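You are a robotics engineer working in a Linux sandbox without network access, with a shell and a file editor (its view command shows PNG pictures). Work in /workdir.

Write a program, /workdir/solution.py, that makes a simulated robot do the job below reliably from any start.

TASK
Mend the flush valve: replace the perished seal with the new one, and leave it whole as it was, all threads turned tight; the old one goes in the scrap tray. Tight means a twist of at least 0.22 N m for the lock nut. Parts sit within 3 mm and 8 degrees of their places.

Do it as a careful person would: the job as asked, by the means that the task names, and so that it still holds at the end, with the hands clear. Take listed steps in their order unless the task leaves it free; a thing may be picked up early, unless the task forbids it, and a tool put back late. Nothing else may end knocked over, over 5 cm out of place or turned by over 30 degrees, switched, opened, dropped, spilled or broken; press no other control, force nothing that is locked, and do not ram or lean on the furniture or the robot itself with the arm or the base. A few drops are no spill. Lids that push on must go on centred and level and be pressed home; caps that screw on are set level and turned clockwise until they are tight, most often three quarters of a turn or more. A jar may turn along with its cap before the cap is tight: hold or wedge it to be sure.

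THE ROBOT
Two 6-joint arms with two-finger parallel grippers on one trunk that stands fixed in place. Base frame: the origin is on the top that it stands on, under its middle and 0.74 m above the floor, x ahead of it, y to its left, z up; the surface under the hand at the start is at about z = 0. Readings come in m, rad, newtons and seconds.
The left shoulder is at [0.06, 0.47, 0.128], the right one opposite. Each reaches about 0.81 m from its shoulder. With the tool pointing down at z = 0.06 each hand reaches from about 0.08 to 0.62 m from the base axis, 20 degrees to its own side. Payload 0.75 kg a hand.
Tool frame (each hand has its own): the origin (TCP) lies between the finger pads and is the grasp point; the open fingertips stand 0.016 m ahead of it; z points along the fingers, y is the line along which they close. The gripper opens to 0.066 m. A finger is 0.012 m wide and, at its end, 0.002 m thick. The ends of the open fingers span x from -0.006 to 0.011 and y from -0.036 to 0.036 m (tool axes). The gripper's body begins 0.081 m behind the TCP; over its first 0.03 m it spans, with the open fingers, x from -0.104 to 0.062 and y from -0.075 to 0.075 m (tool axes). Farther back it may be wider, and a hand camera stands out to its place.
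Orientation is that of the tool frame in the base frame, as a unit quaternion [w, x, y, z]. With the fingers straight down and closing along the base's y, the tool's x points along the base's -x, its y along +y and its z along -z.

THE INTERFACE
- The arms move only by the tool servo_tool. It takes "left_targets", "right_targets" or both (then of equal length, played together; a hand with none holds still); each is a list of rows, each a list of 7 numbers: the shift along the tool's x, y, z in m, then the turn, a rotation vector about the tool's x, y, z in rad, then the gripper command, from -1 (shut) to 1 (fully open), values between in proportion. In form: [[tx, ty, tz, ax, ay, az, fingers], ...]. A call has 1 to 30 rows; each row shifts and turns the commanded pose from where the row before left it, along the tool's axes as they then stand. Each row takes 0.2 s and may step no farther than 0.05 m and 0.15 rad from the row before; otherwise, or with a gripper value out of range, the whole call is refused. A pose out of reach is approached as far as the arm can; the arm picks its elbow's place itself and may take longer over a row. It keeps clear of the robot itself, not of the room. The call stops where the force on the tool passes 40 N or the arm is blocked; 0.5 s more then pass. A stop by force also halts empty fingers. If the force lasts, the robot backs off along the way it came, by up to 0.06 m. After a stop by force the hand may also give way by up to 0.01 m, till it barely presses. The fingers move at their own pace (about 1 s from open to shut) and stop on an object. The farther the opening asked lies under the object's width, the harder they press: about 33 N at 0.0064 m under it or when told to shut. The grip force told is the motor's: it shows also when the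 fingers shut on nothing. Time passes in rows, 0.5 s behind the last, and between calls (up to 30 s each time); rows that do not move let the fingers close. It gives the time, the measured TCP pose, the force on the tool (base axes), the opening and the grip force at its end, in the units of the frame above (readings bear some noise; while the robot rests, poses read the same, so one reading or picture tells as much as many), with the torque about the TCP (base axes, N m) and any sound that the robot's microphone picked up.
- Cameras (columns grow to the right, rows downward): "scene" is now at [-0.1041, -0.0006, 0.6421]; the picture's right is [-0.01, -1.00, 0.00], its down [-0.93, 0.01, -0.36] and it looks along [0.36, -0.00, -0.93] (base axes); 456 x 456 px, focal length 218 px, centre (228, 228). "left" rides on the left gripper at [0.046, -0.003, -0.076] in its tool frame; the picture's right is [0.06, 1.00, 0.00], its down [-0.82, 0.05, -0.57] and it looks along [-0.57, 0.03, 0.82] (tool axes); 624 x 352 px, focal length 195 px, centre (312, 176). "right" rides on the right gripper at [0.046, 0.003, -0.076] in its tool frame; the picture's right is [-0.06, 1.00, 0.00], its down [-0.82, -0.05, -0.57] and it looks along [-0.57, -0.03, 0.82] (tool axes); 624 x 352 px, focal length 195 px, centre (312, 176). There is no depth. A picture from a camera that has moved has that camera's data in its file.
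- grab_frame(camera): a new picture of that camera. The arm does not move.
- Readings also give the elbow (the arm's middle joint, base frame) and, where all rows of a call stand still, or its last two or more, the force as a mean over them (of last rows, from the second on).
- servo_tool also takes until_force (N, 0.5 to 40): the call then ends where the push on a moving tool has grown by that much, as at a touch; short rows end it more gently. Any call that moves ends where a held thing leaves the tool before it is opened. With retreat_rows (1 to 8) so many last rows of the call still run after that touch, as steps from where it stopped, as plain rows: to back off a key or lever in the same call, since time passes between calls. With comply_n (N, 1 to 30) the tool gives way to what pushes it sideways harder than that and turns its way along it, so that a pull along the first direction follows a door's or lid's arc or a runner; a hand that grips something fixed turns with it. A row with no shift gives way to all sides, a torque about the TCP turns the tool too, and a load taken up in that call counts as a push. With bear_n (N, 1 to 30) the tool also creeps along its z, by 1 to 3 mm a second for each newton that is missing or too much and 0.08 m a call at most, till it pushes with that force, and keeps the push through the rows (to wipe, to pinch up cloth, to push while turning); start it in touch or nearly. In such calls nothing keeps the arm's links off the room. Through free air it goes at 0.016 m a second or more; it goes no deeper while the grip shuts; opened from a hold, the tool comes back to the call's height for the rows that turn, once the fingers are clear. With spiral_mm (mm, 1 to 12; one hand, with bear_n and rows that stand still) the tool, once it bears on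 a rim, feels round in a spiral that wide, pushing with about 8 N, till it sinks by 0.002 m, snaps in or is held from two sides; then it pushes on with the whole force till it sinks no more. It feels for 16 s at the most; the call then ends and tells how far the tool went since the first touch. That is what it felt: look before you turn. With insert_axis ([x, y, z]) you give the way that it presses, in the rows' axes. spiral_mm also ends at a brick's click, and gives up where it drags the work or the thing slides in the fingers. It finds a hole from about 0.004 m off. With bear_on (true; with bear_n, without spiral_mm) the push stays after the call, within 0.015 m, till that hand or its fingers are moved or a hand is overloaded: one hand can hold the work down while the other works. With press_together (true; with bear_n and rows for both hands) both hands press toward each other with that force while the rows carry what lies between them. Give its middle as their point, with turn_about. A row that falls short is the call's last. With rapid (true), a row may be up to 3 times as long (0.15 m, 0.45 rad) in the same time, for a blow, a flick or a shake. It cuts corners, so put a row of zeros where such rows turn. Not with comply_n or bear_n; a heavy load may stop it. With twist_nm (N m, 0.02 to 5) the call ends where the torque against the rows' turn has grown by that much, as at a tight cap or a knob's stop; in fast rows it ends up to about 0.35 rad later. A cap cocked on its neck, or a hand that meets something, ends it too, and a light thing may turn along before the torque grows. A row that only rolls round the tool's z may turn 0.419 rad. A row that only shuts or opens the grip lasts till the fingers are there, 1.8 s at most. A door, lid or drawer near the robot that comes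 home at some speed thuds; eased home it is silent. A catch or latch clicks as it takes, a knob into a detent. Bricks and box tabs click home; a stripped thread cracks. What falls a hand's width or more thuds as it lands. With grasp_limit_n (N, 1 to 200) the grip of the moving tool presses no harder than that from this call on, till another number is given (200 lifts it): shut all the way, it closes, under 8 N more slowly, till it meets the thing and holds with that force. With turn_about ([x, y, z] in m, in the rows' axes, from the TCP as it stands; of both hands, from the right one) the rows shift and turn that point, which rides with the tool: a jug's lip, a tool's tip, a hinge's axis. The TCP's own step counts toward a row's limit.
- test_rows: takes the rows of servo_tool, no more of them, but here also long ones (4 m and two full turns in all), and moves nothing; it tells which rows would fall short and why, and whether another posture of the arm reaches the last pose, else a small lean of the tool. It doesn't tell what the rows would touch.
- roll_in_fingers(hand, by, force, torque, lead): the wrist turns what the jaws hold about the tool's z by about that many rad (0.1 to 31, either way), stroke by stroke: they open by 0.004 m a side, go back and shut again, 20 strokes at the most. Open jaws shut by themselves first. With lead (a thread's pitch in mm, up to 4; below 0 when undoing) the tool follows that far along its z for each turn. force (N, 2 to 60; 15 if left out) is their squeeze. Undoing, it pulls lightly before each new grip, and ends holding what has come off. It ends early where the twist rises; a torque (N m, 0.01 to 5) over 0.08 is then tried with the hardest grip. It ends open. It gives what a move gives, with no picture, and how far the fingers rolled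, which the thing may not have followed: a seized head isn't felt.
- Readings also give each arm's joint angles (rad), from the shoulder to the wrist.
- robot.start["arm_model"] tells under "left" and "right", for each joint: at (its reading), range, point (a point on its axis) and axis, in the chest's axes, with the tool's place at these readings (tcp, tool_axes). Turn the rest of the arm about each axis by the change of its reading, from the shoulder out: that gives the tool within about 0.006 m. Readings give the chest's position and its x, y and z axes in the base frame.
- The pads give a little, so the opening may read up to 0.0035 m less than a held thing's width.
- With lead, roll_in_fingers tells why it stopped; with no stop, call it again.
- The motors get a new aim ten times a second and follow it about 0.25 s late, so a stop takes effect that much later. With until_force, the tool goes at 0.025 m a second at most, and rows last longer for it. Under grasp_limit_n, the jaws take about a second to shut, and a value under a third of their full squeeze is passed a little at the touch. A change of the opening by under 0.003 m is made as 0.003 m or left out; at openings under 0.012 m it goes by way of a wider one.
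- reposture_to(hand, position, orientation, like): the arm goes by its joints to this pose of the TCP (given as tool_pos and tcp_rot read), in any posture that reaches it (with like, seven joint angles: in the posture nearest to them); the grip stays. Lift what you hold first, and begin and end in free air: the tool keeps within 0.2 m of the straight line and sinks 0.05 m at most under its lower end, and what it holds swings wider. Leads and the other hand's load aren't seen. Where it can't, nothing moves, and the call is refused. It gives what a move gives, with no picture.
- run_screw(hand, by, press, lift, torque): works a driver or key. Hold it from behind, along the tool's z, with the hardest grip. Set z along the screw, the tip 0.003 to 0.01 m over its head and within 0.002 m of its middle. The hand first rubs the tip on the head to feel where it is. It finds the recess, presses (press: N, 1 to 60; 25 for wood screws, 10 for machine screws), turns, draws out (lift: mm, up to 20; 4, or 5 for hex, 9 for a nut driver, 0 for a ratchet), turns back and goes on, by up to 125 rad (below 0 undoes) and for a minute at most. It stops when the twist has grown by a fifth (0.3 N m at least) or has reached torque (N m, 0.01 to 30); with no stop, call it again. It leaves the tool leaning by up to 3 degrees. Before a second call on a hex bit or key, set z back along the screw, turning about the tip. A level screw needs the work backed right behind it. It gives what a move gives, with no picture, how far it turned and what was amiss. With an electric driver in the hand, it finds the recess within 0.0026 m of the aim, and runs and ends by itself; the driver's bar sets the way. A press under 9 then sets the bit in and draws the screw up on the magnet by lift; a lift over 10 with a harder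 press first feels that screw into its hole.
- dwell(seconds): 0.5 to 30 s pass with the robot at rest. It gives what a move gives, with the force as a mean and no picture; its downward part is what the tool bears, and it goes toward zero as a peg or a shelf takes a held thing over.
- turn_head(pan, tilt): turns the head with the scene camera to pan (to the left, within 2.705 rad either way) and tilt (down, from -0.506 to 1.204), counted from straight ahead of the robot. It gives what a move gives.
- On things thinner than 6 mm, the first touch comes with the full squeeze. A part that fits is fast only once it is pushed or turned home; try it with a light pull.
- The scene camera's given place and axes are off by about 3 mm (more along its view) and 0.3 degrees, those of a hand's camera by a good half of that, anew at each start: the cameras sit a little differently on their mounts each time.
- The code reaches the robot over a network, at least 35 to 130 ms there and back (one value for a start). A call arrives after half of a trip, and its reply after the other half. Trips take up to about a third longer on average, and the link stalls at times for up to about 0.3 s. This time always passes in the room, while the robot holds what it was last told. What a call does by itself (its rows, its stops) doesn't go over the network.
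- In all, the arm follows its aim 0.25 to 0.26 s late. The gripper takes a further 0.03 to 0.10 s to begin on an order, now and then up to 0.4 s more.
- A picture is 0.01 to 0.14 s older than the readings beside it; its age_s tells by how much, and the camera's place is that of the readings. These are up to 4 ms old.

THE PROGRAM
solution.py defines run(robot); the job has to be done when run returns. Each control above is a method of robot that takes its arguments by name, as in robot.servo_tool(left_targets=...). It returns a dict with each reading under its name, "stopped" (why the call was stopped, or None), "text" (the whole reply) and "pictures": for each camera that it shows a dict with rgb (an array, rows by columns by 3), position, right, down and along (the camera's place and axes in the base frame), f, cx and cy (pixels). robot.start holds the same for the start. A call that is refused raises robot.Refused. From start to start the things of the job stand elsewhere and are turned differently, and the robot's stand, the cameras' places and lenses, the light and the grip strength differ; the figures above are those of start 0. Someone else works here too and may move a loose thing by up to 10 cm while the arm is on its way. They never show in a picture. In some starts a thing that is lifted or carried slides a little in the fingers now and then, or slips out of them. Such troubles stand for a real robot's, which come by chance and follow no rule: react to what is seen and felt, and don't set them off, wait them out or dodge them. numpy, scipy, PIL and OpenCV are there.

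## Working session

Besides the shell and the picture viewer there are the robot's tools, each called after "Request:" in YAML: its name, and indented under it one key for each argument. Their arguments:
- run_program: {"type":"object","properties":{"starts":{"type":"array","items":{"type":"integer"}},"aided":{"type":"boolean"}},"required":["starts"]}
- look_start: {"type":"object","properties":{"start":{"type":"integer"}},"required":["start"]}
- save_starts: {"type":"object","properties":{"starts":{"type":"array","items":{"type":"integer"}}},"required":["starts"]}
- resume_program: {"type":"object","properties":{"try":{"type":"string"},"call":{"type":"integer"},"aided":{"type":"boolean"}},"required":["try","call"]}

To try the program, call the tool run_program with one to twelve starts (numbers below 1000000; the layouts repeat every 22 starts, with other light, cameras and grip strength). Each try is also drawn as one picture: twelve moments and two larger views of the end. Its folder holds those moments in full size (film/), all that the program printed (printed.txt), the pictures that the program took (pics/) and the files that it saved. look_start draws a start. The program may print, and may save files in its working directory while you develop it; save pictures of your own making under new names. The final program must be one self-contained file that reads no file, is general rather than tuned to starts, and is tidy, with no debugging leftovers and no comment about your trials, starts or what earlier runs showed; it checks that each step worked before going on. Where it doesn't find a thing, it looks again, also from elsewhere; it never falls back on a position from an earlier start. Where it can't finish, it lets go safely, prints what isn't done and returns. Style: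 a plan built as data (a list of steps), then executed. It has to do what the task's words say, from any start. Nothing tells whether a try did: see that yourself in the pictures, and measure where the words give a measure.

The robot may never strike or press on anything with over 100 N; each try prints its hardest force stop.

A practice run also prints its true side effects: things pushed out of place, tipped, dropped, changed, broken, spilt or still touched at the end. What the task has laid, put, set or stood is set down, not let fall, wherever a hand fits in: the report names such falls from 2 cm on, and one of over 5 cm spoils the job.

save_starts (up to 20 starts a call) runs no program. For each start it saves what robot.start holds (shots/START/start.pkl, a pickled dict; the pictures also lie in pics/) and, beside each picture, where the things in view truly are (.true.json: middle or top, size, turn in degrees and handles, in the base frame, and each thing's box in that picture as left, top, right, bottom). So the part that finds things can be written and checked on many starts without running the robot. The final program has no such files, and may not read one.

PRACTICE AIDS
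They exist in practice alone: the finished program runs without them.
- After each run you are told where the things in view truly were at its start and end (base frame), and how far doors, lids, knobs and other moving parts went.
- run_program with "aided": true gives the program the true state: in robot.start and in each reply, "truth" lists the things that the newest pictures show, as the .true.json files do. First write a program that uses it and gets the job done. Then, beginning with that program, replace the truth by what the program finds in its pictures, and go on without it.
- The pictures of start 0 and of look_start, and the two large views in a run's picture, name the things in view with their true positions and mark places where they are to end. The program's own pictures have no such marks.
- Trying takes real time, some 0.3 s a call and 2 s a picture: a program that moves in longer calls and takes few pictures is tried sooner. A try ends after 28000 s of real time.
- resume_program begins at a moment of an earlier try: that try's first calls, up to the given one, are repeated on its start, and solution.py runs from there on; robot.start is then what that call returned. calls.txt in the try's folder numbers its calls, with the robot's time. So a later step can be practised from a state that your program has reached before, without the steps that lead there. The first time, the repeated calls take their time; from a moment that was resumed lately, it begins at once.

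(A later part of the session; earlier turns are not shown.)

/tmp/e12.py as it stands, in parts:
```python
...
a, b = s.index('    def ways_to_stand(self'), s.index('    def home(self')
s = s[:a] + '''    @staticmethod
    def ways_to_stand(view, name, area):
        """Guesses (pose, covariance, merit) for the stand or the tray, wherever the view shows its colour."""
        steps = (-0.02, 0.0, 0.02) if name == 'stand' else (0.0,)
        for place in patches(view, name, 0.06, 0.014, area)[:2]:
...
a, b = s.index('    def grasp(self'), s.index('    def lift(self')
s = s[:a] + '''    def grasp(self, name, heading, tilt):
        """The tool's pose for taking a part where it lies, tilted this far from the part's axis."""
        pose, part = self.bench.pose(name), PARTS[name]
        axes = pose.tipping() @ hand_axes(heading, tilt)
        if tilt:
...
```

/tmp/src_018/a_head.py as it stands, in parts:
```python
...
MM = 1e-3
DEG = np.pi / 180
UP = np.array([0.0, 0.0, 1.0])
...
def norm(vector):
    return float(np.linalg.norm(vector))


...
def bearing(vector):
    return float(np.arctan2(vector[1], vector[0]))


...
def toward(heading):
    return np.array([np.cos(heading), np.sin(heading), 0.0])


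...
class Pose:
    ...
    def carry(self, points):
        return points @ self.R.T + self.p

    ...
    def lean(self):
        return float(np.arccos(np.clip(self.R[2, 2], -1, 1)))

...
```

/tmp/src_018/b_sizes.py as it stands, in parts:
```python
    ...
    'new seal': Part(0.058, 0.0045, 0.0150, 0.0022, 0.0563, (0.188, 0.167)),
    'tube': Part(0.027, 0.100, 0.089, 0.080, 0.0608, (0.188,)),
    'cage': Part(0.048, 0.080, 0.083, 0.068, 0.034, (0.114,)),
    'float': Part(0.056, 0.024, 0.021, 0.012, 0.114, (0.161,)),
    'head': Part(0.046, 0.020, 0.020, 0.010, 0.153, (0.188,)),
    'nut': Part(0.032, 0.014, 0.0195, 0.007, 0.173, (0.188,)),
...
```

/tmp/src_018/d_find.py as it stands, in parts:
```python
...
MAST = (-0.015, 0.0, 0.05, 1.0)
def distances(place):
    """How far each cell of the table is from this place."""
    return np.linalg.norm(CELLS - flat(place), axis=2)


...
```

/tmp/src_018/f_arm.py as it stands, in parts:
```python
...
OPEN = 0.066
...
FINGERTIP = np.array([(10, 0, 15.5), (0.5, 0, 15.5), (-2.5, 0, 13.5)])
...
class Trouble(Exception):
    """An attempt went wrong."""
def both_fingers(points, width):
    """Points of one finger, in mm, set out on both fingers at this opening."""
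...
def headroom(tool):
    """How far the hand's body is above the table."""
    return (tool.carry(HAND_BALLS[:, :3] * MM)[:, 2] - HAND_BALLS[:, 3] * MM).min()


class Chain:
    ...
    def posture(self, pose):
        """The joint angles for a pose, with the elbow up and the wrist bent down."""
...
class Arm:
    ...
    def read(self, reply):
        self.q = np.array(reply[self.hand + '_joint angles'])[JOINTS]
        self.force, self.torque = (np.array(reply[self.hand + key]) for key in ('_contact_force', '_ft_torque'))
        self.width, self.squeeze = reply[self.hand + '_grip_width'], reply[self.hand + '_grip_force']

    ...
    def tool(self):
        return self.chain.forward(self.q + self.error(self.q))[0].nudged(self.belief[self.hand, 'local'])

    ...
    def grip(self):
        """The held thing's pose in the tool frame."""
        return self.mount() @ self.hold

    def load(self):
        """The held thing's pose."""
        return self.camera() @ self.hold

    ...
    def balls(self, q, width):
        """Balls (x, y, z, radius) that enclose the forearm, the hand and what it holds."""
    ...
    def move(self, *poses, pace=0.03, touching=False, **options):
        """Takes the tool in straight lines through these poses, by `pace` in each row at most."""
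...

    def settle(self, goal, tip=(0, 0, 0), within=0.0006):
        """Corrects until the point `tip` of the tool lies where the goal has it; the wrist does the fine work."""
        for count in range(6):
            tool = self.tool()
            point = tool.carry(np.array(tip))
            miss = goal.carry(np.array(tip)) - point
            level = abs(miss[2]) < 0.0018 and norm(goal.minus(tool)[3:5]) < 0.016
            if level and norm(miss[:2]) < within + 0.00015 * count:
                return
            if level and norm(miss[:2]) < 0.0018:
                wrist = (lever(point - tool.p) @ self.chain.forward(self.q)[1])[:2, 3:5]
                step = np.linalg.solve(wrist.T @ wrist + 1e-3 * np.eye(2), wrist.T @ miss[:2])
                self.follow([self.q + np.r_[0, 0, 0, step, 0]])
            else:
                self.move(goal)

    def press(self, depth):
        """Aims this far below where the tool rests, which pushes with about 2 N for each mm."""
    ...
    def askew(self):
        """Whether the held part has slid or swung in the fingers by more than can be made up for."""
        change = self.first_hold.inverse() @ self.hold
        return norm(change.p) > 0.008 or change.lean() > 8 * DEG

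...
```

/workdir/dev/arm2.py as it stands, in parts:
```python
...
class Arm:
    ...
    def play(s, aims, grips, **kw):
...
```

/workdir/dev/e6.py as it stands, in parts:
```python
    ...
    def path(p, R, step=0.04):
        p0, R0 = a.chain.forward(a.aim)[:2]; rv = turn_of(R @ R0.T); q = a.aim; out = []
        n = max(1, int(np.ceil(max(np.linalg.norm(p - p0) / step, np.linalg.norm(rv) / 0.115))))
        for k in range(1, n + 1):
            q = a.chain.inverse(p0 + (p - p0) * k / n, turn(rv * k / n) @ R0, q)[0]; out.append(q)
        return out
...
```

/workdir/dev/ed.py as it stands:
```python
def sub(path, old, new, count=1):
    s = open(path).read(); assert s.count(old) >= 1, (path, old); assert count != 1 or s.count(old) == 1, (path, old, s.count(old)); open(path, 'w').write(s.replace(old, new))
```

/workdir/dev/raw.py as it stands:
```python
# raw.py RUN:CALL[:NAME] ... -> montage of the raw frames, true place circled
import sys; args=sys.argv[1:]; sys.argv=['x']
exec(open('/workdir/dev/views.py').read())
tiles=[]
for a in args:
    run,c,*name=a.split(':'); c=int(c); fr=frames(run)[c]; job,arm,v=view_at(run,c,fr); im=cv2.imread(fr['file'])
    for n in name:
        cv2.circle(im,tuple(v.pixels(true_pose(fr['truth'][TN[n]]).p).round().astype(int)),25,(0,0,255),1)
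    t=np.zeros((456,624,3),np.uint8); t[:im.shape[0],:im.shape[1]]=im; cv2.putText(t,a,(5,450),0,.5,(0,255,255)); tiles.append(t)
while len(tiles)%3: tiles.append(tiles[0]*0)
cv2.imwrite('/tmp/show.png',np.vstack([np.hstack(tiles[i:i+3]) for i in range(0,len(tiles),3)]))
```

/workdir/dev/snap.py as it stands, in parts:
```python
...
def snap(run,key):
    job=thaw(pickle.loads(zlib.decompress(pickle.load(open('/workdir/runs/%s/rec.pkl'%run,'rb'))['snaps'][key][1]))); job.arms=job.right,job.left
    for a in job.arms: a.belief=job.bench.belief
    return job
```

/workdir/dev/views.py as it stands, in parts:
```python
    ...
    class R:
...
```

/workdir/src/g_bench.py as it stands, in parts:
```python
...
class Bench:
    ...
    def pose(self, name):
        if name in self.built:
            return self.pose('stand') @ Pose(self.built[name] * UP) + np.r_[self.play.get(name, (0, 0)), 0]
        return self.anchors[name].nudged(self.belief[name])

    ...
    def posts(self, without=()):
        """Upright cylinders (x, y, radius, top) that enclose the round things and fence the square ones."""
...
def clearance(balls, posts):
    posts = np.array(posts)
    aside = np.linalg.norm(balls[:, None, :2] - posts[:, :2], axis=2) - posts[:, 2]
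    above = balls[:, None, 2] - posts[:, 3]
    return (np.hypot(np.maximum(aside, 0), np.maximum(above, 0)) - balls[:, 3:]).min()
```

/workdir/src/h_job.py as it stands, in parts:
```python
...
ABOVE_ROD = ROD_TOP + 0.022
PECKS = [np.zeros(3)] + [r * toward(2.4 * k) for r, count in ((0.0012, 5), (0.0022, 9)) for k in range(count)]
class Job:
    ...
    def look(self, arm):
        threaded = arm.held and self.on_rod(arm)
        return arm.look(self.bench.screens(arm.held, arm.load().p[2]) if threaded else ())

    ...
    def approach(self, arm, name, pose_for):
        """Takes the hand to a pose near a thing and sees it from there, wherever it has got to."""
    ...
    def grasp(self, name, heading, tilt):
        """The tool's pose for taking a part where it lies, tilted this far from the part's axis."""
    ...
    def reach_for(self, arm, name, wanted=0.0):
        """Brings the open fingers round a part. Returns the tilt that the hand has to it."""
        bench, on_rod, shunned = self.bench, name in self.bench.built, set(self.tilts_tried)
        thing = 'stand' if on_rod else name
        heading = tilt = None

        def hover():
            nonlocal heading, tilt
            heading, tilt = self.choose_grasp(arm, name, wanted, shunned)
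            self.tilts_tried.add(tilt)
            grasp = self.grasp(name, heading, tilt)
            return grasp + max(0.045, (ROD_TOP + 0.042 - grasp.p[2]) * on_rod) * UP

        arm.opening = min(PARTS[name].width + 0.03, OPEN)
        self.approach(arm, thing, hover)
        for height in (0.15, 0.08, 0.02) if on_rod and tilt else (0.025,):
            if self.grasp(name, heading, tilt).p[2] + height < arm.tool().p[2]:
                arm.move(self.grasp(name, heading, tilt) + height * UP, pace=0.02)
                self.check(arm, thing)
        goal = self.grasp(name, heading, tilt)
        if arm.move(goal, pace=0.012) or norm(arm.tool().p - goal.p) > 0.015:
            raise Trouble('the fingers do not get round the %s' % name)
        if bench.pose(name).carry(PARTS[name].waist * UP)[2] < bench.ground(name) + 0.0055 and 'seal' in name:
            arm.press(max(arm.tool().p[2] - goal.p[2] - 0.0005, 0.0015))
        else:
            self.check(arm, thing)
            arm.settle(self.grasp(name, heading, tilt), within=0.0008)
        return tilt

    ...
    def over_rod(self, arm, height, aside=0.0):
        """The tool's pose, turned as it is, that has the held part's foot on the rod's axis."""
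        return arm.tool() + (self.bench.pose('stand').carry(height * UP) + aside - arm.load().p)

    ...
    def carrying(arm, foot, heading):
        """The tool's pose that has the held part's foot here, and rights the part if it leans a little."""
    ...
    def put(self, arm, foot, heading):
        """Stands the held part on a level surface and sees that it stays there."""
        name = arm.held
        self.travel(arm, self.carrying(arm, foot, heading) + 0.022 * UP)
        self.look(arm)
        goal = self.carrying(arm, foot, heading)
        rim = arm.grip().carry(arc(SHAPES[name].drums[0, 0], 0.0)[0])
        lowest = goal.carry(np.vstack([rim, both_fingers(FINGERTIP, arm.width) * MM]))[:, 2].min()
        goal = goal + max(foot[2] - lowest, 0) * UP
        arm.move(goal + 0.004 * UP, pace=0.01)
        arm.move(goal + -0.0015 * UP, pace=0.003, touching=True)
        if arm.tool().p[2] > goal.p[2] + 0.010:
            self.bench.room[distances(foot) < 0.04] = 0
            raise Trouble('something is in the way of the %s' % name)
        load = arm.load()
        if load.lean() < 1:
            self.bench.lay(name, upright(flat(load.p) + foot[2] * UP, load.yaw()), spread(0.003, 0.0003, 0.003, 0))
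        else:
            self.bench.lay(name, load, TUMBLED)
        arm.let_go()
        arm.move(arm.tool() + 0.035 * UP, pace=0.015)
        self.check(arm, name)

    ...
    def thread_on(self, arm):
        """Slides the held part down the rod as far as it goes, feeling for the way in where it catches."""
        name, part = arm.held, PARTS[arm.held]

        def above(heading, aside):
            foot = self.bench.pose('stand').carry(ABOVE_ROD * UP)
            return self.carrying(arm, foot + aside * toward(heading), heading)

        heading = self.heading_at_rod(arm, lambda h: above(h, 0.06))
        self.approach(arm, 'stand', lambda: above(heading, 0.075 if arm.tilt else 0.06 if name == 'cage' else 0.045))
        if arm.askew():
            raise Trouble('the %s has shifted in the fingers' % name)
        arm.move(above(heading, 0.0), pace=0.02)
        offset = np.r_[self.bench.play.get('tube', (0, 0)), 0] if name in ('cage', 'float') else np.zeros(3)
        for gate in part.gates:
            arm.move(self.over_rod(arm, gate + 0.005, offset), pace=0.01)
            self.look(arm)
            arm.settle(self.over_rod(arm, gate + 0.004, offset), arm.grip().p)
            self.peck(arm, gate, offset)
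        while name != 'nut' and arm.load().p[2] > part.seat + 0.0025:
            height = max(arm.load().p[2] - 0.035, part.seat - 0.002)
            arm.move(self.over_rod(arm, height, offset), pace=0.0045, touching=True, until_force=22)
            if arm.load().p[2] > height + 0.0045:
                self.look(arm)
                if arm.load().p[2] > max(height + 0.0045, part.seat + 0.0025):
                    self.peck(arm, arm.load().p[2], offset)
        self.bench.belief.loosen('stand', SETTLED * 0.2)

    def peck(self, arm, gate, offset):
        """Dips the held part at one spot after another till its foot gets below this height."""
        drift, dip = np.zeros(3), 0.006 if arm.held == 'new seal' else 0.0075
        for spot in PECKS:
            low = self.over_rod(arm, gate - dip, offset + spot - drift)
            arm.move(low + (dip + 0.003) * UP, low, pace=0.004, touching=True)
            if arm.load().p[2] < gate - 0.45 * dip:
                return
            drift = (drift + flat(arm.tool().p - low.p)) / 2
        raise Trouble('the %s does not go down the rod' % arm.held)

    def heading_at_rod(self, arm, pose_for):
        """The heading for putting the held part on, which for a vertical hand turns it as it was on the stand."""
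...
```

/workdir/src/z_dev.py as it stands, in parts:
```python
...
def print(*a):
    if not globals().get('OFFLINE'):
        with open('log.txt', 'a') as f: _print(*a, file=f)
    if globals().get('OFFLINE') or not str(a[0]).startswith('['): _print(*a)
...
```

```bash
cd /workdir; sed -n '228,262p' runs/021_start7/log.txt | cut -c1-190; echo; sed -n '235,256p' runs/021_start2/log.txt | cut -c1-190
```

```text
While trying to put the old seal in the scrap tray: the old seal was dropped for practice.
[229 324s] RECOVER old seal snapshot 101
[232 327s]   move [183.9 131.7 130. ] miss [-1.4  2.6  0.8] F [ 0.9  0.8 -3.9] 
[233 331s]   move [300.  423.1 320. ] miss [ 2.1  3.7 -0.6] F [-4.5  0.6 -5.3] 
[234 336s]   move [  32.8 -147.3  233.5] miss [-2.9  1.1  5.3] F [ 1.4 -6.6 -4.3] 
[235 -1s]   sight stand True ov0.96 sh0.64 su0 n434 moved [ 0.1  0.1 -0.2] [  32.1 -147.     0.5] y0 t0.2 T(35 -150 0 y90 t0)
[235 -1s]   search_rod old seal None T(192 120 -2 y99 t33)
[236 342s]   move [ 300.  -422.9  320. ] miss [ 2.9 -2.  -4.3] F [-4.5  0.3 -5.3] 
[237 346s]   move [183.9 131.7 240. ] miss [-10.2  -3.4   0.9] F [-1.2  6.8 -4.2] 
[238 -1s]   search old seal True [190.5 126.7  -0.5] y-0 t0.0 m1.98 ov0.84 sh0.51 li0.76 n104 T(192 120 -2 y99 t33)
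[239 350s]   move [190.5 126.7  74.5] miss [-0.7  0.   0.5] F [ 0.4 -0.7  3.1] 
[240 -1s]   search old seal True [191.4 126.   15.7] y-4 t31.9 m1.94 ov0.92 sh0.49 li0.79 n105 T(192 120 -2 y99 t33)
[241 355s]   move [189.9 127.3  71.1] miss [ 2.3 -1.2  2. ] F [ 0.2 -0.6  2.5] 
[242 -1s]   sight old seal True ov0.96 sh0.63 su1 n104 moved [-2.7 -2.7  0.7] [188.8 123.4  16.3] y-4 t32.6 T(192 120 -2 y99 t33)
[243 360s]   move [176.8 122.7  71.6] miss [0.8 1.3 1.6] F [ 0.6 -1.   2.7] 
[244 -1s]   sight old seal True ov0.89 sh0.53 su17 n105 moved [6.4 2.6 1. ] [193.9 123.   16.8] y-4 t33.4 T(192 120 -2 y99 t33)
[245 364s]   move [192.2 124.3  72. ] miss [-0.2  0.5 -1.2] F [ 0.2 -1.5  2.9] 
[246 -1s]   sight old seal True ov0.94 sh0.62 su2 n104 moved [-0.9 -0.  -0.1] [193.8 122.8  16.7] y-4 t33.5 T(192 120 -2 y99 t33)
[247 366s]   move [192.  124.1  51.9] miss [ 0.3 -0.2  1.2] F [ 0.9 -0.9  3.3] 
[248 -1s]   sight old seal True ov0.92 sh0.61 su6 n105 moved [-0.2 -0.7  0.3] [193.9 122.2  16.8] y-4 t33.5 T(192 120 -2 y99 t33)
[249 367s]   move [192.2 123.6  27.1] miss [ 0.3 -6.5 10.9] F [ 0.7 -0.1 16.8] 
[250 -1s]   sight old seal True ov0.43 sh0.25 su5 n89 moved [-3.5 -6.2  1.4] [190.7 115.2  18. ] y11 t33.3 T(192 113 6 y99 t34)
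[251 369s]   move [188.9 115.3  28.4] miss [ 2.1 -6.8 12.8] F [-2.8 10.  23.6] 
[252 370s] STOPPED stopped in row 1 (left hand): the force on the tool passed its limit at 40 N (the readings are from after the stop); the commanded pose is now the measured one
[252 370s]   move [188.9 115.3  28.4] miss [ 1.7 -6.9 12.8] F [-1.   1.9  3.6] 
[253 371s]   move [188.9 115.3  28.4] miss [ 2.5 -6.6 12.1] F [-1.5  0.7 20.5] 
[254 372s]   move [188.9 115.3  28.4] miss [ 2.6 -7.  12.1] F [ 0.   3.  30.6] 
[255 373s] STOPPED stopped in row 1 (left hand): the force on the tool passed its limit at 43 N (the readings are from after the stop); the commanded pose is now the measured one
[255 373s]   move [188.9 115.3  28.4] miss [ 1.9 -7.4 12.9] F [-1.2  1.8  3.1] 
[256 374s]   move [188.9 115.3  28.4] miss [ 2.7 -7.  12.3] F [ 1.8 -1.2 20.9] 
[256 374s]   settle 6 calls [3.8 1.  9.4] -> [ 2.7 -7.  12.3] lean [-35.5 -10.7   5.5]
[257 375s]   take old seal tilt -50 w 0.055 gf 31.5 F [ 2.6 -3.8 13. ] T [ -2.  14. -15.]
[258 376s]   move [189.6 111.   64.5] miss [ -2.1   6.9 -12.4] F [-0.4  0.6 -4.2] foot 35.8
[259 -1s]   load old seal ov0.80 sh0.78 su65 n70 grip [ 16.9  -0.6 -14.4] [-48.5   3.9] [207.6 120.9  60.9] y10 t41.2 T(183 116 15 y89 t36)
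[260 381s]   move [192.6  23.7  26.7] miss [ 1.4  0.4 -2.5] F [-0.4  0.8  1.9] foot 19.4

While trying to put the old seal in the scrap tray: the old seal was dropped for practice.
[238 324s] RECOVER old seal snapshot 101
[241 327s]   move [ 76.  200.5 130. ] miss [-0.5  2.  -3.1] F [ 0.5 -0.1 -3.2] 
[243 335s]   move [300.  423.1 320. ] miss [ 0.6  1.4 -4.1] F [-4.2  0.5 -3.8] 
[244 339s]   move [  34.5 -147.5  231.8] miss [-3.9  1.5  1.8] F [ 1.5 -5.6 -3. ] 
[245 -1s]   sight stand True ov0.98 sh0.59 su2 n446 moved [ 0.   0.3 -0.7] [  36.2 -148.7   -1.3] y1 t0.5 T(35 -150 0 y90 t0)
[245 -1s]   search_rod old seal None T(81 194 3 y-41 t0)
[246 345s]   move [ 300.  -422.9  320. ] miss [-0.7 -3.6 -4.2] F [-4.9  0.4 -5.3] 
[247 349s]   move [ 76.  200.1 240. ] miss [-1.5 -0.1  2. ] F [ 0.4  4.4 -3.9] 
[248 -1s]   search old seal True [ 78.6 200.9  -0.5] y0 t0.0 m2.11 ov1.00 sh1.00 li0.55 n104 T(81 194 3 y-41 t0)
[249 353s]   move [ 78.6 200.9  74.5] miss [0.6 0.  1. ] F [-1.8 -0.3  3. ] 
[250 -1s]   search old seal True [ 81.3 195.9  -0.5] y0 t0.0 m2.25 ov1.00 sh1.00 li0.70 n104 T(81 194 3 y-41 t0)
[251 358s]   move [ 85.3 198.6  58.2] miss [ 0.3  0.7 -0.3] F [-0.5 -0.6  3.7] 
[252 -1s]   sight old seal True ov0.80 sh0.78 su11 n104 moved [-5.6 -3.   0.4] [ 75.5 192.5  -0.4] y6 t0.1 T(81 194 3 y-41 t0)
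[253 360s]   move [ 78.7 196.1  38.3] miss [-1.4 -1.7  1.9] F [ 1.6 -3.5 -1.6] 
[254 -1s]   sight old seal True ov0.78 sh0.73 su4 n104 moved [ 0.5 -0.3 -0.4] [ 75.9 191.9  -0.4] y6 t0.1 T(81 194 3 y-41 t0)
[255 362s] STOPPED stopped in row 3 (left hand): the force on the tool passed its limit at 44 N (the readings are from after the stop); the commanded pose is now the measured one
[255 362s]   move [ 79.1 195.5  13.3] miss [-0.7 -6.8 11.6] F [1.  0.4 0.5] 
While trying to put the old seal in the scrap tray: the fingers do not get round the old seal.
[255 362s] RECOVER old seal snapshot 102
[258 365s]   move [ 78.6 188.2 130. ] miss [-1.2  3.3 -0.7] F [ 1.3  0.3 -3.7] 
[259 371s]   move [300.  423.1 320. ] miss [ 2.7 -0.9 -4.4] F [-4.6  0.3 -4.9] 
```

```bash
cd /workdir; sed -n '319,336p' runs/021_start20/log.txt | cut -c1-190; echo; sed -n '320,392p' runs/021_start16/log.txt | cut -c1-190
```

```text
While trying to put on the tube: the tube was dropped for practice.
[315 440s] RECOVER tube snapshot 105
[318 448s]   move [139.2 -97.1 232.3] miss [ 0.6  2.4 -0.8] F [-0.7 -6.7 -2.6] 
[319 -1s]   sight stand True ov0.98 sh0.74 su1 n538 moved [ 0.2  0.2 -0.3] [139.9 -97.6  -0.8] y0 t0.2 T(135 -100 0 y90 t0)
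[319 -1s]   search_rod tube None T(176 -298 -24 y-12 t98)
[320 452s]   move [ 162.3 -149.9  240. ] miss [-0.5 -0.9 -1.3] F [2.1 7.6 2.5] 
[321 -1s]   search tube False  T(176 -298 -24 y-12 t98)
[322 457s]   move [ 299.8 -422.9  320. ] miss [-3.  -0.9 -1.7] F [-5.   1.2 -4.4] 
[324 -1s]   search tube True [ 194.6 -254.6   30.5] y-25 t100.8 m2.24 ov0.94 sh0.85 li0.93 n86 T(176 -298 -24 y-12 t98)
[325 466s]   move [ 179.  -301.2  170. ] miss [-0.9  4.7  1.4] F [-3.3 -2.9 -3.4] 
[326 -1s]   search tube True [ 199.2 -249.7   28.1] y-23 t94.5 m2.26 ov0.89 sh0.84 li0.93 n147 T(176 -298 -24 y-12 t98)
While trying to put on the tube: the right hand cannot get at the tube.
[326 -1s] RECOVER tube snapshot 106
While trying to put on the tube: the right hand cannot get at the tube.
[328 469s] RECOVER tube snapshot 107
While trying to put on the tube: the right hand cannot get at the tube.
[331 474s]   move [ 299.8 -422.9  320. ] miss [-2.1 -3.4 -0.2] F [-5.4 -0.1 -5.3] 
Not done: put on the tube; put on the cage; put on the float; put on the head; screw the nut on tight.

[316 435s] DROPPED cage from [ 267.1 -381.7  133.2] ['g', 'travel', 'approach']
While trying to put on the cage: the cage was dropped for practice.
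[316 435s] RECOVER cage snapshot 102
[319 441s]   move [  32.6 -146.2  233.5] miss [-3.1  1.9 -2.1] F [ 1.  -5.7 -3.7] 
[320 -1s]   sight stand True ov0.92 sh0.42 su1 n574 moved [-0.1 -0.4 -0.6] [  31.3 -145.8    0.5] y0 t0.4 T(35 -150 0 y90 t0)
[320 -1s]   search_rod cage None T(300 -560 -2 y-85 t171)
[321 446s]   move [ 267.1 -381.7  240. ] miss [-1.8 -4.3  0.2] F [-4.1 -0.3 -3.7] 
[322 -1s]   search cage False  T(300 -560 -2 y-85 t171)
[324 -1s]   search cage True [ 325.1 -585.8   50.3] y74 t106.6 m1.97 ov0.92 sh0.60 li0.71 n178 T(300 -560 -2 y-85 t171)
[325 459s]   move [ 297.5 -559.1  150. ] miss [-2.5  2.3 -2.7] F [-3.8  1.1 -2.5] 
[326 -1s]   search cage True [ 298.7 -556.    79.7] y1 t178.0 m1.68 ov0.73 sh0.36 li0.70 n103 T(300 -560 -2 y-85 t171)
[327 468s] STOPPED stopped in row 24 (right hand): the force on the tool passed its limit at 41 N (the readings are from after the stop); the commanded pose is now the measured one
[327 468s]   move [ 290.5 -560.4   59.7] miss [ 7.1  4.6 16.2] F [-0.3 -0.5  1.2] 
While trying to put on the cage: the right hand met something on its way.
[327 468s] RECOVER cage snapshot 103
[329 469s]   move [ 297.3 -556.4  130. ] miss [-0.6 -0.3 -2.5] F [ 0.7  0.6 -3.7] 
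[331 472s]   move [ 290.5 -560.4   59.7] miss [-4.  -1.6  0.9] F [ 1.4 -0.3  2.8] 
[332 -1s]   sight cage False ov0.21 sh0.07 su3 n89 moved [0. 0. 0.] [ 298.7 -556.    79.7] y1 t178.0 T(320 -563 -25 y-105 t109)
[332 -1s]   search cage True [ 348.6 -580.    46.9] y86 t108.7 m1.61 ov0.74 sh0.36 li0.61 n111 T(320 -563 -25 y-105 t109)
[334 488s]   move [ 291.5 -540.    76.4] miss [-2.9  5.2 -0.9] F [ 0.9 -1.   2.7] 
[335 -1s]   sight cage False ov0.17 sh0.10 su14 n98 moved [0. 0. 0.] [ 348.6 -580.    46.9] y86 t108.7 T(300 -584 -13 y-35 t110)
[335 -1s]   search cage True [ 322.6 -608.2   50.2] y52 t110.0 m1.91 ov0.79 sh0.50 li0.81 n109 T(300 -584 -13 y-35 t110)
[336 493s]   move [ 278.3 -554.8   78.2] miss [ 1.5 -2.8 -2.7] F [1.  1.1 2.9] 
[337 -1s]   sight cage True ov0.76 sh0.48 su0 n119 moved [ 1.4 -0.1  3.2] [ 323.9 -608.3   53.3] y52 t109.4 T(300 -584 -13 y-35 t110)
[338 494s]   move [ 279.2 -555.    62. ] miss [0.7 0.1 0.3] F [ 0.6 -1.   3.9] 
[339 -1s]   sight cage False ov0.18 sh0.06 su13 n90 moved [0. 0. 0.] [ 323.9 -608.3   53.3] y52 t109.4 T(292 -590 -20 y-6 t110)
While trying to put on the cage: the cage is not where it was.
[339 -1s] RECOVER cage snapshot 104
[341 497s]   move [ 278.7 -555.1  130. ] miss [ 0.1  1.1 -0.6] F [ 0.1 -0.5 -3.1] 
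[343 501s]   move [ 281.2 -560.4   84.3] miss [-0.5  0.8  1.8] F [1.  0.7 2.4] 
[344 -1s]   sight cage False ov0.26 sh0.13 su16 n69 moved [0. 0. 0.] [ 323.9 -608.3   53.3] y52 t109.4 T(292 -590 -20 y-6 t110)
[344 -1s]   search cage True [ 41.9 -65.9   5.6] y-3 t5.4 m1.37 ov0.77 sh0.33 li0.39 n124 T(292 -590 -20 y-6 t110)
[345 514s]   move [ 40.1 -62.8 126.1] miss [-2.9  1.1 -8.6] F [1.5 0.4 2.8] 
[346 -1s]   sight cage False ov0.11 sh0.05 su2 n119 moved [0. 0. 0.] [ 41.9 -65.9   5.6] y-3 t5.4 T(292 -590 -20 y-6 t110)
[346 -1s]   search cage False  T(292 -590 -20 y-6 t110)
[348 525s]   move [ 299.8 -423.1  320. ] miss [-5.2  1.5  2.2] F [-3.9 -0.8 -4.5] 
[350 -1s]   search cage True [ 312.8 -618.7   48.3] y48 t109.7 m2.07 ov0.95 sh0.64 li0.75 n177 T(292 -590 -20 y-6 t110)
[351 534s]   move [ 289.9 -588.8  150. ] miss [ 0.4 -1.8  1.1] F [-5.1  2.2 -1.6] 
[352 -1s]   search cage False  T(292 -590 -20 y-6 t110)
[353 538s]   move [ 289.9 -588.8  210. ] miss [1.  0.4 2.4] F [-0.1  0.3 -3.7] 
[354 -1s]   search cage True [ 312.3 -616.2   53.5] y48 t112.1 m2.11 ov0.96 sh0.56 li0.86 n144 T(292 -590 -20 y-6 t110)
[356 550s]   move [ 274.9 -565.    81.5] miss [-0.6 -1.9  0.7] F [1.7 0.5 2.3] 
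[357 -1s]   sight cage True ov0.75 sh0.36 su1 n72 moved [-0.1  0.3 -4.1] [ 312.3 -615.9   49.5] y47 t109.8 T(292 -590 -20 y-6 t110)
[358 552s]   move [ 274.6 -564.1   60. ] miss [ 0.2  0.4 -1.5] F [ 0.1 -0.9  2.8] 
[359 -1s]   sight cage True ov0.79 sh0.37 su2 n47 moved [ 0.1 -0.3  0.3] [ 312.3 -616.1   49.8] y47 t110.2 T(292 -590 -20 y-6 t110)
[360 553s]   move [ 274.7 -564.4   34.9] miss [-1.7 -0.1 -0.5] F [ 1.2 -0.4  3.5] 
[361 -1s]   sight cage True ov0.41 sh0.18 su8 n37 moved [ 2.  -4.7  0.4] [ 314.3 -620.8   50.1] y50 t109.9 T(293 -591 -19 y-13 t109)
[362 554s]   move [ 272.7 -572.2   35.5] miss [-0.5 -1.6 -0.7] F [-3.4  2.8 -0.3] 
[363 555s]   settle 2 calls [ 0.3  7.6 -1.3] -> [-0.1  0.3 -0.1] lean [10.5  0.8 -3.1]
While trying to put on the cage: the fingers missed the cage.
[365 557s] RECOVER cage snapshot 105
[367 559s]   move [ 272.8 -570.9  130. ] miss [-0.6  2.1  1.5] F [-0.7 -0.1 -4.1] 
[369 561s]   move [ 273.1 -571.8   80.6] miss [ 2.1  1.7 -0.1] F [ 0.5 -1.7  2.1] 
[370 -1s]   sight cage True ov0.21 sh0.09 su7 n68 moved [-5.  -2.7 -1.6] [ 309.5 -623.5   49.2] y40 t109.9 T(292 -595 -19 y-21 t109)
[371 563s]   move [ 277.  -568.3   59.6] miss [-1.7 -1.6 -0.4] F [ 1.2 -0.1  1.8] 
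[372 -1s]   sight cage True ov0.82 sh0.38 su6 n51 moved [ 0.2 -0.7 -0.5] [ 309.5 -624.    48.9] y41 t109.5 T(292 -595 -19 y-21 t109)
[373 564s]   move [ 277.4 -568.6   34.8] miss [ 0.4 -0.8  0. ] F [ 0.5 -0.3  3.3] 
[374 -1s]   sight cage True ov0.96 sh0.43 su10 n49 moved [-0.1 -0.9  0.2] [ 309.4 -624.5   49.1] y41 t109.7 T(292 -595 -19 y-21 t109)
[374 -1s]   settle 0 calls [0.6 0.2 0.1] -> [0.6 0.2 0.1] lean [-1.4  6.3 -4.9]
While trying to put on the cage: the fingers missed the cage.
[376 567s] RECOVER cage snapshot 106
[378 569s]   move [ 277.7 -568.   130. ] miss [ 2.4 -0.8  0.4] F [-0.4 -0.1 -2.5] 
[380 571s]   move [ 277.1 -569.2   79.6] miss [-1.6  2.5 -0.2] F [1.4 0.6 2.3] 
[381 -1s]   sight cage True ov0.87 sh0.40 su9 n67 moved [-0.7  1.4 -0.5] [ 309.1 -623.9   48.8] y41 t109.7 T(292 -595 -19 y-21 t109)
[382 572s]   move [ 276.8 -568.5   59.5] miss [ 0.9  0.4 -1.8] F [2.2 0.  3.1] 
[383 -1s]   sight cage True ov0.85 sh0.40 su3 n47 moved [ 0.4 -0.5  0.1] [ 309.2 -624.    48.8] y41 t109.6 T(292 -595 -19 y-21 t109)
[384 574s]   move [ 276.9 -568.7   34.5] miss [-0.8  0.2 -0. ] F [ 1.6 -0.4  2.3] 
[385 -1s]   sight cage True ov0.94 sh0.44 su7 n48 moved [ 0.5 -0.7  0.3] [ 309.3 -624.3   48.9] y41 t109.7 T(292 -595 -19 y-21 t109)
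[386 574s]   settle 1 calls [-1.3  0.9 -0.2] -> [-0.2  0.5 -1.1] lean [-3.6 -8.9  4.1]
While trying to put on the cage: the fingers missed the cage.
[389 584s]   move [ 299.8 -423.1  320. ] miss [-1.   1.4 -3.6] F [3.5 0.2 0.6] 
Not done: put on the cage; put on the float; put on the head; screw the nut on tight.
[389 584s] END real 2322
```

```bash
cd /workdir; for f in runs/*/log.txt; do grep -B3 "slipped out\|has shifted" $f | grep -v "^--" | cut -c1-170 | sed "s|^|$(dirname $f | cut -d/ -f2) |"; done | head -90; ls runs | wc -l; grep -c "STEP 14" runs/*/log.txt | grep -c ":1"
```

```text
012_start20 [140 -1s]   sight stand True ov0.92 sh0.71 su3 n526 moved [0.5 0.1 0.2] [142.8 -93.6  -0.2] y7 t0.2 T(137 -96 0 y95 t0)
012_start20 [141 190s]   settle 1 calls [-0.9 -1.  -0.7] -> [-0.4 -0.5 -1.1] lean [ 4.9 -7.8  9.7]
012_start20 [142 191s]   take tube w 0.0253 gf 28.7 F [-0.4  2.4  0.4] T [-11.   5.   2.]
012_start20 [143 192s] TROUBLE the tube slipped out of the fingers
012_start20 Not done: take_off tube - the tube slipped out of the fingers
012_start3 [15 -1s]   load nut ov0.94 sh0.66 su4 n70 grip [-3.8 -0.4 16.9] [1.9 0.1] [  88.4 -153.5  172.5] y11 t0.7 T(85 -150 173 y90 t0)
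012_start3 [15 -1s]   sight stand True ov0.98 sh0.70 su3 n345 moved [-0.8  0.  -0.5] [  88.2 -153.5   -0.2] y-2 t0.0 T(85 -150 0 y90 t0)
012_start3 [17 18s] STOPPED stopped in row 4 (right hand): the held thing left the tool; the commanded pose is now the measured one
012_start3 [17 18s] TROUBLE the nut slipped out of the fingers
012_start3 Not done: unscrew nut - the nut slipped out of the fingers
013_start8 [122 -1s]   settle 0 calls [ 0.5 -0.   0.2] -> [ 0.5 -0.   0.2] lean [ 0.5 -0.4 -9.6]
013_start8 [123 170s]   take cage w 0.0455 gf 33.0 F [-0.2  1.9  5.6] T [-17.  -8.  -8.]
013_start8 [124 172s] STOPPED stopped in row 2 (right hand): the held thing left the tool; the commanded pose is now the measured one
013_start8 While trying to take off the cage: the cage slipped out of the fingers.
014_start106 [230 -1s]   load new seal ov1.00 sh0.99 su4 n88 grip [ 0.8  0.2 10.8] [36.7 -0.1] [ 111.4 -145.5  208.6] y24 t0.9 T(108 -146 207 y114 t2)
014_start106 [230 -1s]   sight stand True ov0.95 sh0.49 su1 n114 moved [-0.1  0.2  0.4] [  38.8 -149.5   -0.1] y1 t0.2 T(36 -149 0 y91 t0)
014_start106 [230 -1s] FORCED askew
014_start106 While trying to put on the new seal: the new seal has shifted in the fingers.
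014_start107 [248 -1s]   load new seal ov1.00 sh1.00 su4 n90 grip [ 0.6 -0.1 10.3] [36.4  0.3] [ 206.3 -158.2  210.9] y38 t1.6 T(207 -165 211 y167 t1)
014_start107 [248 -1s]   sight stand True ov1.00 sh0.74 su1 n108 moved [0.1 0.2 0.3] [ 134.8 -144.2   -0.7] y0 t0.2 T(135 -150 0 y90 t0)
014_start107 [248 -1s] FORCED askew
014_start107 While trying to put on the new seal: the new seal has shifted in the fingers.
014_start107 [296 374s]   move [ 175.6 -128.2  298.3] miss [-0.3  0.1  0.1] F [-1.  -7.8 -6.2] foot 209.4
014_start107 [297 -1s]   load tube ov0.51 sh0.34 su5 n81 grip [ -0.4  -0.2 101.6] [-0.8  0. ] [ 176.6 -129.   196.8] y-61 t0.8 T(177 -134 198 y35 t1)
014_start107 [297 -1s]   sight stand True ov0.98 sh0.74 su2 n379 moved [-0.4 -0.8 -0.4] [ 135.2 -144.5   -0.9] y-0 t0.2 T(135 -150 0 y90 t0)
014_start107 While trying to put on the tube: the tube has shifted in the fingers.
014_start107 [336 -1s]   settle 0 calls [ 0. -0.  0.] -> [ 0. -0.  0.] lean [ 1.3  0.6 -0.7]
014_start107 [337 422s]   take cage w 0.0456 gf 32.3 F [0.  0.  4.2] T [4. 1. 2.]
014_start107 [338 424s] STOPPED stopped in row 4 (right hand): the held thing left the tool; the commanded pose is now the measured one
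014_start107 While trying to put on the cage: the cage slipped out of the fingers.
014_start109 [251 -1s]   load new seal ov1.00 sh1.00 su5 n90 grip [ 1.6 -0.2 10.5] [35.6  0.4] [ 211.3 -173.1  208.6] y8 t1.9 T(206 -167 208 y117 t1)
014_start109 [251 -1s]   sight stand True ov0.96 sh0.57 su3 n125 moved [ 0.8  0.2 -0.6] [ 138.9 -153.9    0.4] y-1 t0.2 T(135 -150 0 y90 t0)
014_start109 [251 -1s] FORCED askew
014_start109 While trying to put on the new seal: the new seal has shifted in the fingers.
014_start113 [230 -1s]   load new seal ov1.00 sh0.99 su5 n89 grip [ 2.4 -0.1  9.5] [36.2 -0. ] [ 157.7 -156.7  213.3] y8 t2.1 T(157 -155 212 y61 t1)
014_start113 [230 -1s]   sight stand True ov0.97 sh0.71 su0 n87 moved [-0.1  0.1 -0.2] [  85.3 -151.6    0.4] y-0 t0.1 T(85 -150 0 y90 t0)
014_start113 [230 -1s] FORCED askew
014_start113 While trying to put on the new seal: the new seal has shifted in the fingers.
014_start117 [121 162s]   move [  36.4 -148.3  261.2] miss [-0.6 -0.6 -1.6] F [ 1.4 -5.2 -4.4] foot 239.0
014_start117 [122 -1s]   load float ov0.99 sh0.68 su0 n105 grip [-0.  -0.4 20.7] [0.3 0.2] [  35.9 -149.3  238.9] y0 t0.4 T(35 -148 239 y91 t0)
014_start117 [123 165s] STOPPED stopped in row 13 (right hand): the held thing left the tool; the commanded pose is now the measured one
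014_start117 While trying to take off the float: the float slipped out of the fingers.
015_start8 [244 366s]   move [ 277.5 -224.6   53.3] miss [ 0.6  0.5 -2.4] F [-0.2 -0.8 -4.3] foot 56.5
015_start8 [245 -1s]   load tube ov0.88 sh0.50 su2 n112 grip [64.4  0.4 61. ] [-44.1  -0.2] [ 195.6 -256.5   55. ] y-176 t96.3 T(239 -242 4 y-57 t99)
015_start8 [246 369s] STOPPED stopped in row 8 (right hand): the held thing left the tool; the commanded pose is now the measured one
015_start8 While trying to take off the tube: the tube slipped out of the fingers.
021_start20 While trying to put on the tube: the right hand cannot get there.
021_start20 [295 -1s] RECOVER tube snapshot 103
021_start20 [296 -1s]   load tube ov0.96 sh0.82 su0 n148 grip [ -5.4  -0.6 121.8] [-0.3 -0.2] [ 138.4 -292.2   -0.1] y-9 t0.1 T(132 -295 0 y71 t0)
021_start20 While trying to put on the tube: the tube slipped out of the fingers.
85
41
```

```bash
cd /workdir; cat > /tmp/t.py <<'E'
import pickle,glob,numpy as np
for d in sorted(glob.glob('/workdir/runs/0[12]*')):
    try: r=pickle.load(open(d+'/rec.pkl','rb'))
    except Exception: continue
    if 'snaps' not in r or 3 not in r['snaps'] or r['snaps'][3][0]>20: continue
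    last={}
    for i,(n,kw,rep) in enumerate(r['log']):
        if n!='grab_frame': continue
        for t in rep.get('truth',[]) or []:
            if 'centre' not in t: continue
            c=np.array(t['centre']); k=t['name']
            if k in last:
                j,c0,t0=last[k]
                if 0.03<np.linalg.norm(c-c0)<0.11 and abs(c[2]-c0[2])<0.002 and t['foot_top_z'][0]<0.026 and t['tilt']<2:
                    st=lambda x:max((s for s,v in r['snaps'].items() if s<100 and v[0]<=x))
                    if not (k=='perished seal'): print(d[-12:],k,'between',j+1,'(step',st(j),') and',i+1,'(step',st(i),')',(c0*1e3).round(),(c*1e3).round())
            last[k]=i,c,t
E
python3 /tmp/t.py
```

```text
/013_start20 half-flush float between 200 (step 8 ) and 203 (step 8 ) [ 278. -242.   12.] [ 274. -163.   12.]
s/013_start8 lift tube between 255 (step 9 ) and 257 (step 10 ) [ 282. -434.   50.] [ 205. -458.   50.]
014_start105 lock nut between 140 (step 5 ) and 142 (step 6 ) [ 250. -315.    7.] [ 262. -256.    7.]
/014_start99 lift tube between 250 (step 9 ) and 252 (step 10 ) [ 359. -325.   50.] [ 379. -249.   50.]
/015_start12 half-flush float between 202 (step 6 ) and 207 (step 6 ) [ 300. -230.   12.] [ 377. -248.   12.]
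s/015_start8 half-flush float between 245 (step 7 ) and 251 (step 7 ) [ 238. -286.   12.] [ 223. -322.   12.]
s/015_start8 lift tube between 311 (step 8 ) and 313 (step 8 ) [ 317. -286.   50.] [ 363. -227.   50.]
/016_start12 half-flush float between 222 (step 6 ) and 227 (step 6 ) [ 372. -228.   12.] [ 438. -231.   12.]
s/016_start8 valve head between 233 (step 6 ) and 238 (step 6 ) [ 199. -282.   10.] [ 230. -288.   10.]
s/016_start8 lift tube between 360 (step 8 ) and 362 (step 8 ) [ 272. -371.   50.] [ 362. -394.   50.]
s/018_start1 valve cage between 452 (step 11 ) and 459 (step 11 ) [ 317. -450.   40.] [ 299. -478.   40.]
/021_start12 valve head between 218 (step 8 ) and 221 (step 8 ) [ 336. -228.   10.] [ 424. -232.   10.]
/021_start16 filter mat between 326 (step 11 ) and 332 (step 11 ) [ 230. -571.    8.] [ 197. -561.    8.]
```

```bash
cd /workdir; python3 - <<'E'
import pickle
r=pickle.load(open('/workdir/runs/021_start16/rec.pkl','rb'))['log']
for i in (363,364,374,375,386,387):
    n,kw,rep=r[i]; print(i+1,n,kw.get('right_targets',[[0]])[-1][-1],rep.get('right_grip_width'),rep.get('right_grip_force'),rep.get('right_contact_force'))
E
python3 dev/raw.py 021_start16:354 021_start16:370 021_start16:374
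```

```text
364 servo_tool 0.15151515151515138 0.0593 33.1 [0.0, 0.3, -0.1]
365 servo_tool 0.9393939393939394 0.0644 0.1 [-0.7, 0.2, -1.4]
375 servo_tool 0.15151515151515138 0.0621 33.2 [1.3, -2.2, 5.4]
376 servo_tool 0.9393939393939394 0.066 0.1 [-1.0, -0.1, 1.7]
387 servo_tool 0.15151515151515138 0.0621 33.2 [-2.7, 2.2, -0.2]
388 servo_tool 0.9393939393939394 0.066 0.0 [-3.2, 2.6, -0.8]
```

View /tmp/show.png

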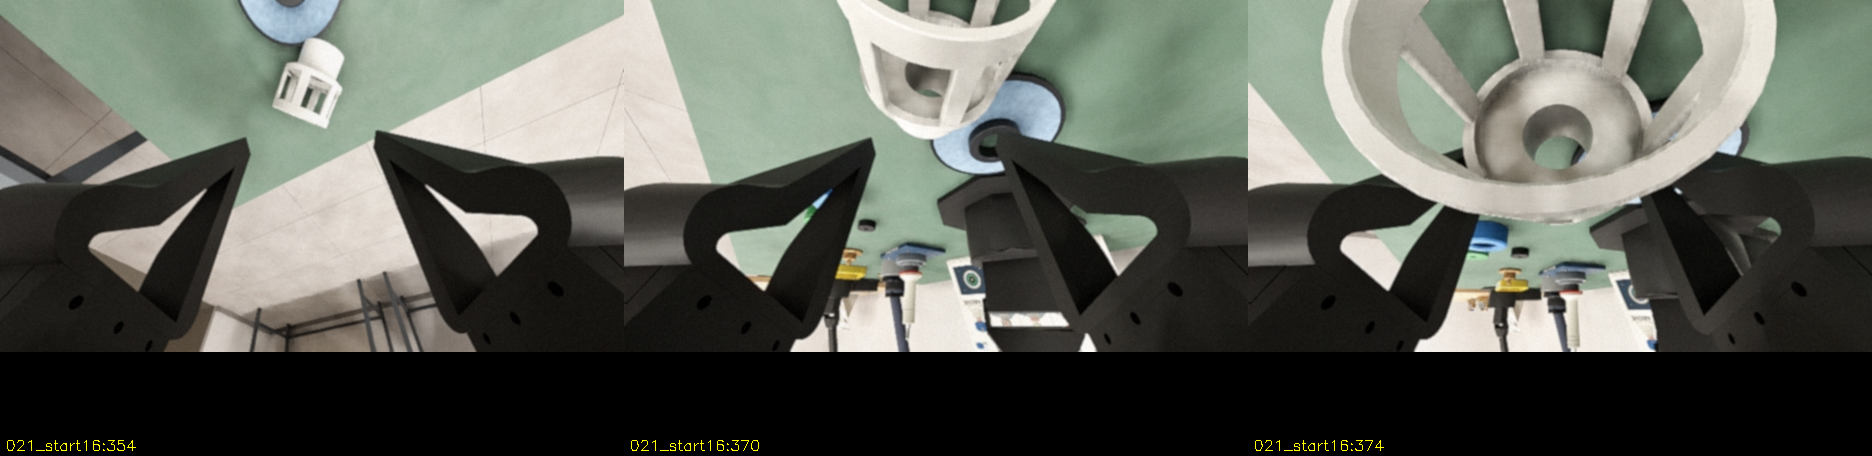

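```bash
cd /workdir; cp -r src /tmp/src_021; cat /tmp/ed.py; cat > /tmp/e1.py <<'E'
import sys; sys.path.insert(0,'/tmp')
from ed import sub
J='/workdir/src/h_job.py'
sub('/workdir/src/b_sizes.py',"0.0608, (0.188,)),","0.0608, (0.188, 0.167)),")
sub('/workdir/src/b_sizes.py',"0.153, (0.188,)),","0.153, (0.172,)),")
sub(J,"self.bench.room[distances(foot) < 0.04] = 0","self.bench.room[distances(foot) < 0.04] /= 10")
sub(J,'''        def above(heading, aside):
            foot = self.bench.pose('stand').carry(ABOVE_ROD * UP)
            return self.carrying(arm, foot + aside * toward(heading), heading)

        heading = self.heading_at_rod(arm, lambda h: above(h, 0.06))
        self.approach(arm, 'stand', lambda: above(heading, 0.075 if arm.tilt else 0.06 if name == 'cage' else 0.045))
        if arm.askew():
            raise Trouble('the %s has shifted in the fingers' % name)
        arm.move(above(heading, 0.0), pace=0.02)
        offset = np.r_[self.bench.play.get('tube', (0, 0)), 0] if name in ('cage', 'float') else np.zeros(3)
        for gate in part.gates:
            arm.move(self.over_rod(arm, gate + 0.005, offset), pace=0.01)
            self.look(arm)
            arm.settle(self.over_rod(arm, gate + 0.004, offset), arm.grip().p)
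            self.peck(arm, gate, offset)
''','''        def above(heading, aside):
            foot = self.bench.pose('stand').carry(ABOVE_ROD * UP)
            return self.carrying(arm, foot + aside * toward(heading), heading)

        def get_past(gate):
            arm.move(self.over_rod(arm, gate + 0.005, offset), pace=0.01)
            self.look(arm)
            foot = self.bench.pose('stand').carry((gate + 0.004) * UP) + offset
            arm.settle(self.carrying(arm, foot, heading), arm.grip().p)
            self.peck(arm, gate, offset)

        heading = self.heading_at_rod(arm, lambda h: above(h, 0.06))
        self.approach(arm, 'stand', lambda: above(heading, 0.075 if arm.tilt else 0.06 if name == 'cage' else 0.045))
        if arm.askew():
            raise Trouble('the %s has shifted in the fingers' % name)
        arm.move(above(heading, 0.0), pace=0.02)
        offset = np.r_[self.bench.play.get('tube', (0, 0)), 0] if name in ('cage', 'float') else np.zeros(3)
        for gate in part.gates:
            get_past(gate)
''')
sub(J,"                    self.peck(arm, arm.load().p[2], offset)\n","                    get_past(arm.load().p[2])\n")
sub(J,'''        for spot in PECKS:
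            low = self.over_rod(arm, gate - dip, offset + spot - drift)
''','''        middle = self.over_rod(arm, gate - dip, offset)
        for spot in PECKS:
            low = middle + (spot - drift)
''')
sub(J,"if arm.move(goal, pace=0.012) or norm(arm.tool().p - goal.p) > 0.015:","if arm.move(goal, pace=0.012) or arm.blocked(goal):")
sub('/workdir/src/f_arm.py','''    def settle(self, goal''','''    def blocked(self, goal):
        """Whether something keeps the tool from this pose."""
        miss = self.tool().p - goal.p
        return norm(miss) > 0.015 or miss[2] > 0.006 and self.force[2] > 13

    def settle(self, goal''')
sub('/workdir/src/f_arm.py','''            else:
                self.move(goal)
''','''            elif self.move(goal) or self.blocked(goal):
                raise Trouble('something is in the way of the %s hand' % self.hand)
''')
E
python3 /tmp/e1.py; cat > /tmp/t.py <<'E'
exec(open('/workdir/dev/snap.py').read())
for run,key,name in (('021_start20',106,'tube'),('021_start16',106,'cage')):
  job=snap(run,key); arm=job.right; arm.held=None; b=job.bench; pose=b.pose(name); print(pose.p,pose.R[:,2],pose.lean())
  for tilt in (0,-25,-50,-70,-90,-110,42):
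    for a in (0,15,-15,180):
        g=job.grasp(name,bearing(pose.R[:,2])+a*DEG,tilt*DEG)
        tips=g.carry(both_fingers(FINGERTIP,OPEN)*MM)[:,2].min()
        if headroom(g)<.006: continue
        try:
            q=arm.chain.posture(g); r=clearance(arm.balls(q,OPEN),b.posts([name])+[MAST])
        except Trouble as t: r=t; q=None
        print(tilt,a,g.p,g.R[:,2],'tips %.3f'%tips,r,q)
E
python3 /tmp/t.py
```

```text
def sub(path, old, new, count=1):
    s = open(path).read(); assert s.count(old) >= 1, (path, old); assert count != 1 or s.count(old) == 1, (path, old, s.count(old)); open(path, 'w').write(s.replace(old, new))
[ 0.199 -0.25   0.028] [-0.342 -0.937 -0.078] 1.6488303053483495
-50 0 [ 0.169 -0.332  0.025] [ 0.24   0.658 -0.714] tips 0.014 a pose is awkward for the arm None
-50 15 [ 0.168 -0.332  0.025] [ 0.426  0.588 -0.688] tips 0.006 a pose is awkward for the arm None
-50 -15 [ 0.17  -0.332  0.025] [ 0.053  0.724 -0.688] tips 0.006 a pose is awkward for the arm None
-70 0 [ 0.17  -0.33   0.028] [ 0.142  0.389 -0.91 ] tips 0.014 a pose is awkward for the arm None
-70 15 [ 0.168 -0.33   0.028] [ 0.37   0.303 -0.878] tips 0.006 a pose is awkward for the arm None
-70 -15 [ 0.171 -0.331  0.028] [-0.087  0.47  -0.878] tips 0.006 a pose is awkward for the arm None
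-90 0 [ 0.171 -0.328  0.03 ] [ 0.027  0.073 -0.997] tips 0.014 a pose is awkward for the arm None
-90 15 [ 0.169 -0.327  0.029] [ 0.269 -0.018 -0.963] tips 0.006 a pose is awkward for the arm None
-90 -15 [ 0.173 -0.329  0.029] [-0.217  0.159 -0.963] tips 0.006 a pose is awkward for the arm None
-110 0 [ 0.172 -0.325  0.03 ] [-0.092 -0.252 -0.963] tips 0.013 0.009460930927404854 [ 0.982 -0.13   2.477 -0.073  1.058  2.946]
-110 15 [ 0.17  -0.325  0.03 ] [ 0.136 -0.337 -0.932] tips 0.005 0.02966596096679519 [ 1.201 -0.128  2.507 -0.29   1.057 -2.926]
-110 -15 [ 0.174 -0.326  0.03 ] [-0.321 -0.17  -0.932] tips 0.005 -0.005068821862022108 [ 0.785 -0.058  2.427  0.118  1.132  2.579]
42 180 [ 0.17  -0.329  0.029] [ 0.272  0.745 -0.609] tips 0.012 a pose is awkward for the arm None
[ 0.309 -0.625  0.049] [-0.475  0.813 -0.338] 1.9151235500918742
-70 0 [ 0.273 -0.563  0.03 ] [ 0.322 -0.552 -0.769] tips 0.018 a pose is awkward for the arm None
-70 15 [ 0.275 -0.562  0.03 ] [ 0.107 -0.665 -0.739] tips 0.011 a pose is awkward for the arm None
-70 -15 [ 0.272 -0.564  0.03 ] [ 0.527 -0.42  -0.739] tips 0.011 a pose is awkward for the arm None
-90 0 [ 0.274 -0.564  0.033] [ 0.17  -0.291 -0.941] tips 0.018 a pose is awkward for the arm None
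-90 15 [ 0.276 -0.564  0.032] [-0.059 -0.412 -0.909] tips 0.010 0.0823056230865033 [-0.048 -0.119  2.509 -0.569  0.88  -1.707]
-90 -15 [ 0.273 -0.566  0.032] [ 0.388 -0.151 -0.909] tips 0.010 a pose is awkward for the arm None
-110 0 [ 0.276 -0.567  0.034] [-0.002  0.004 -1.   ] tips 0.019 0.08886273369666878 [-0.423 -0.152  2.452  0.003  0.845 -2.525]
-110 15 [ 0.278 -0.566  0.034] [-0.218 -0.109 -0.97 ] tips 0.011 0.10335951313020411 [-0.275 -0.032  2.343 -0.194  1.022 -2.168]
-110 -15 [ 0.274 -0.568  0.034] [ 0.202  0.136 -0.97 ] tips 0.011 a pose is awkward for the arm None
42 180 [ 0.274 -0.564  0.032] [ 0.467 -0.799 -0.379] tips 0.017 a pose is awkward for the arm None
```

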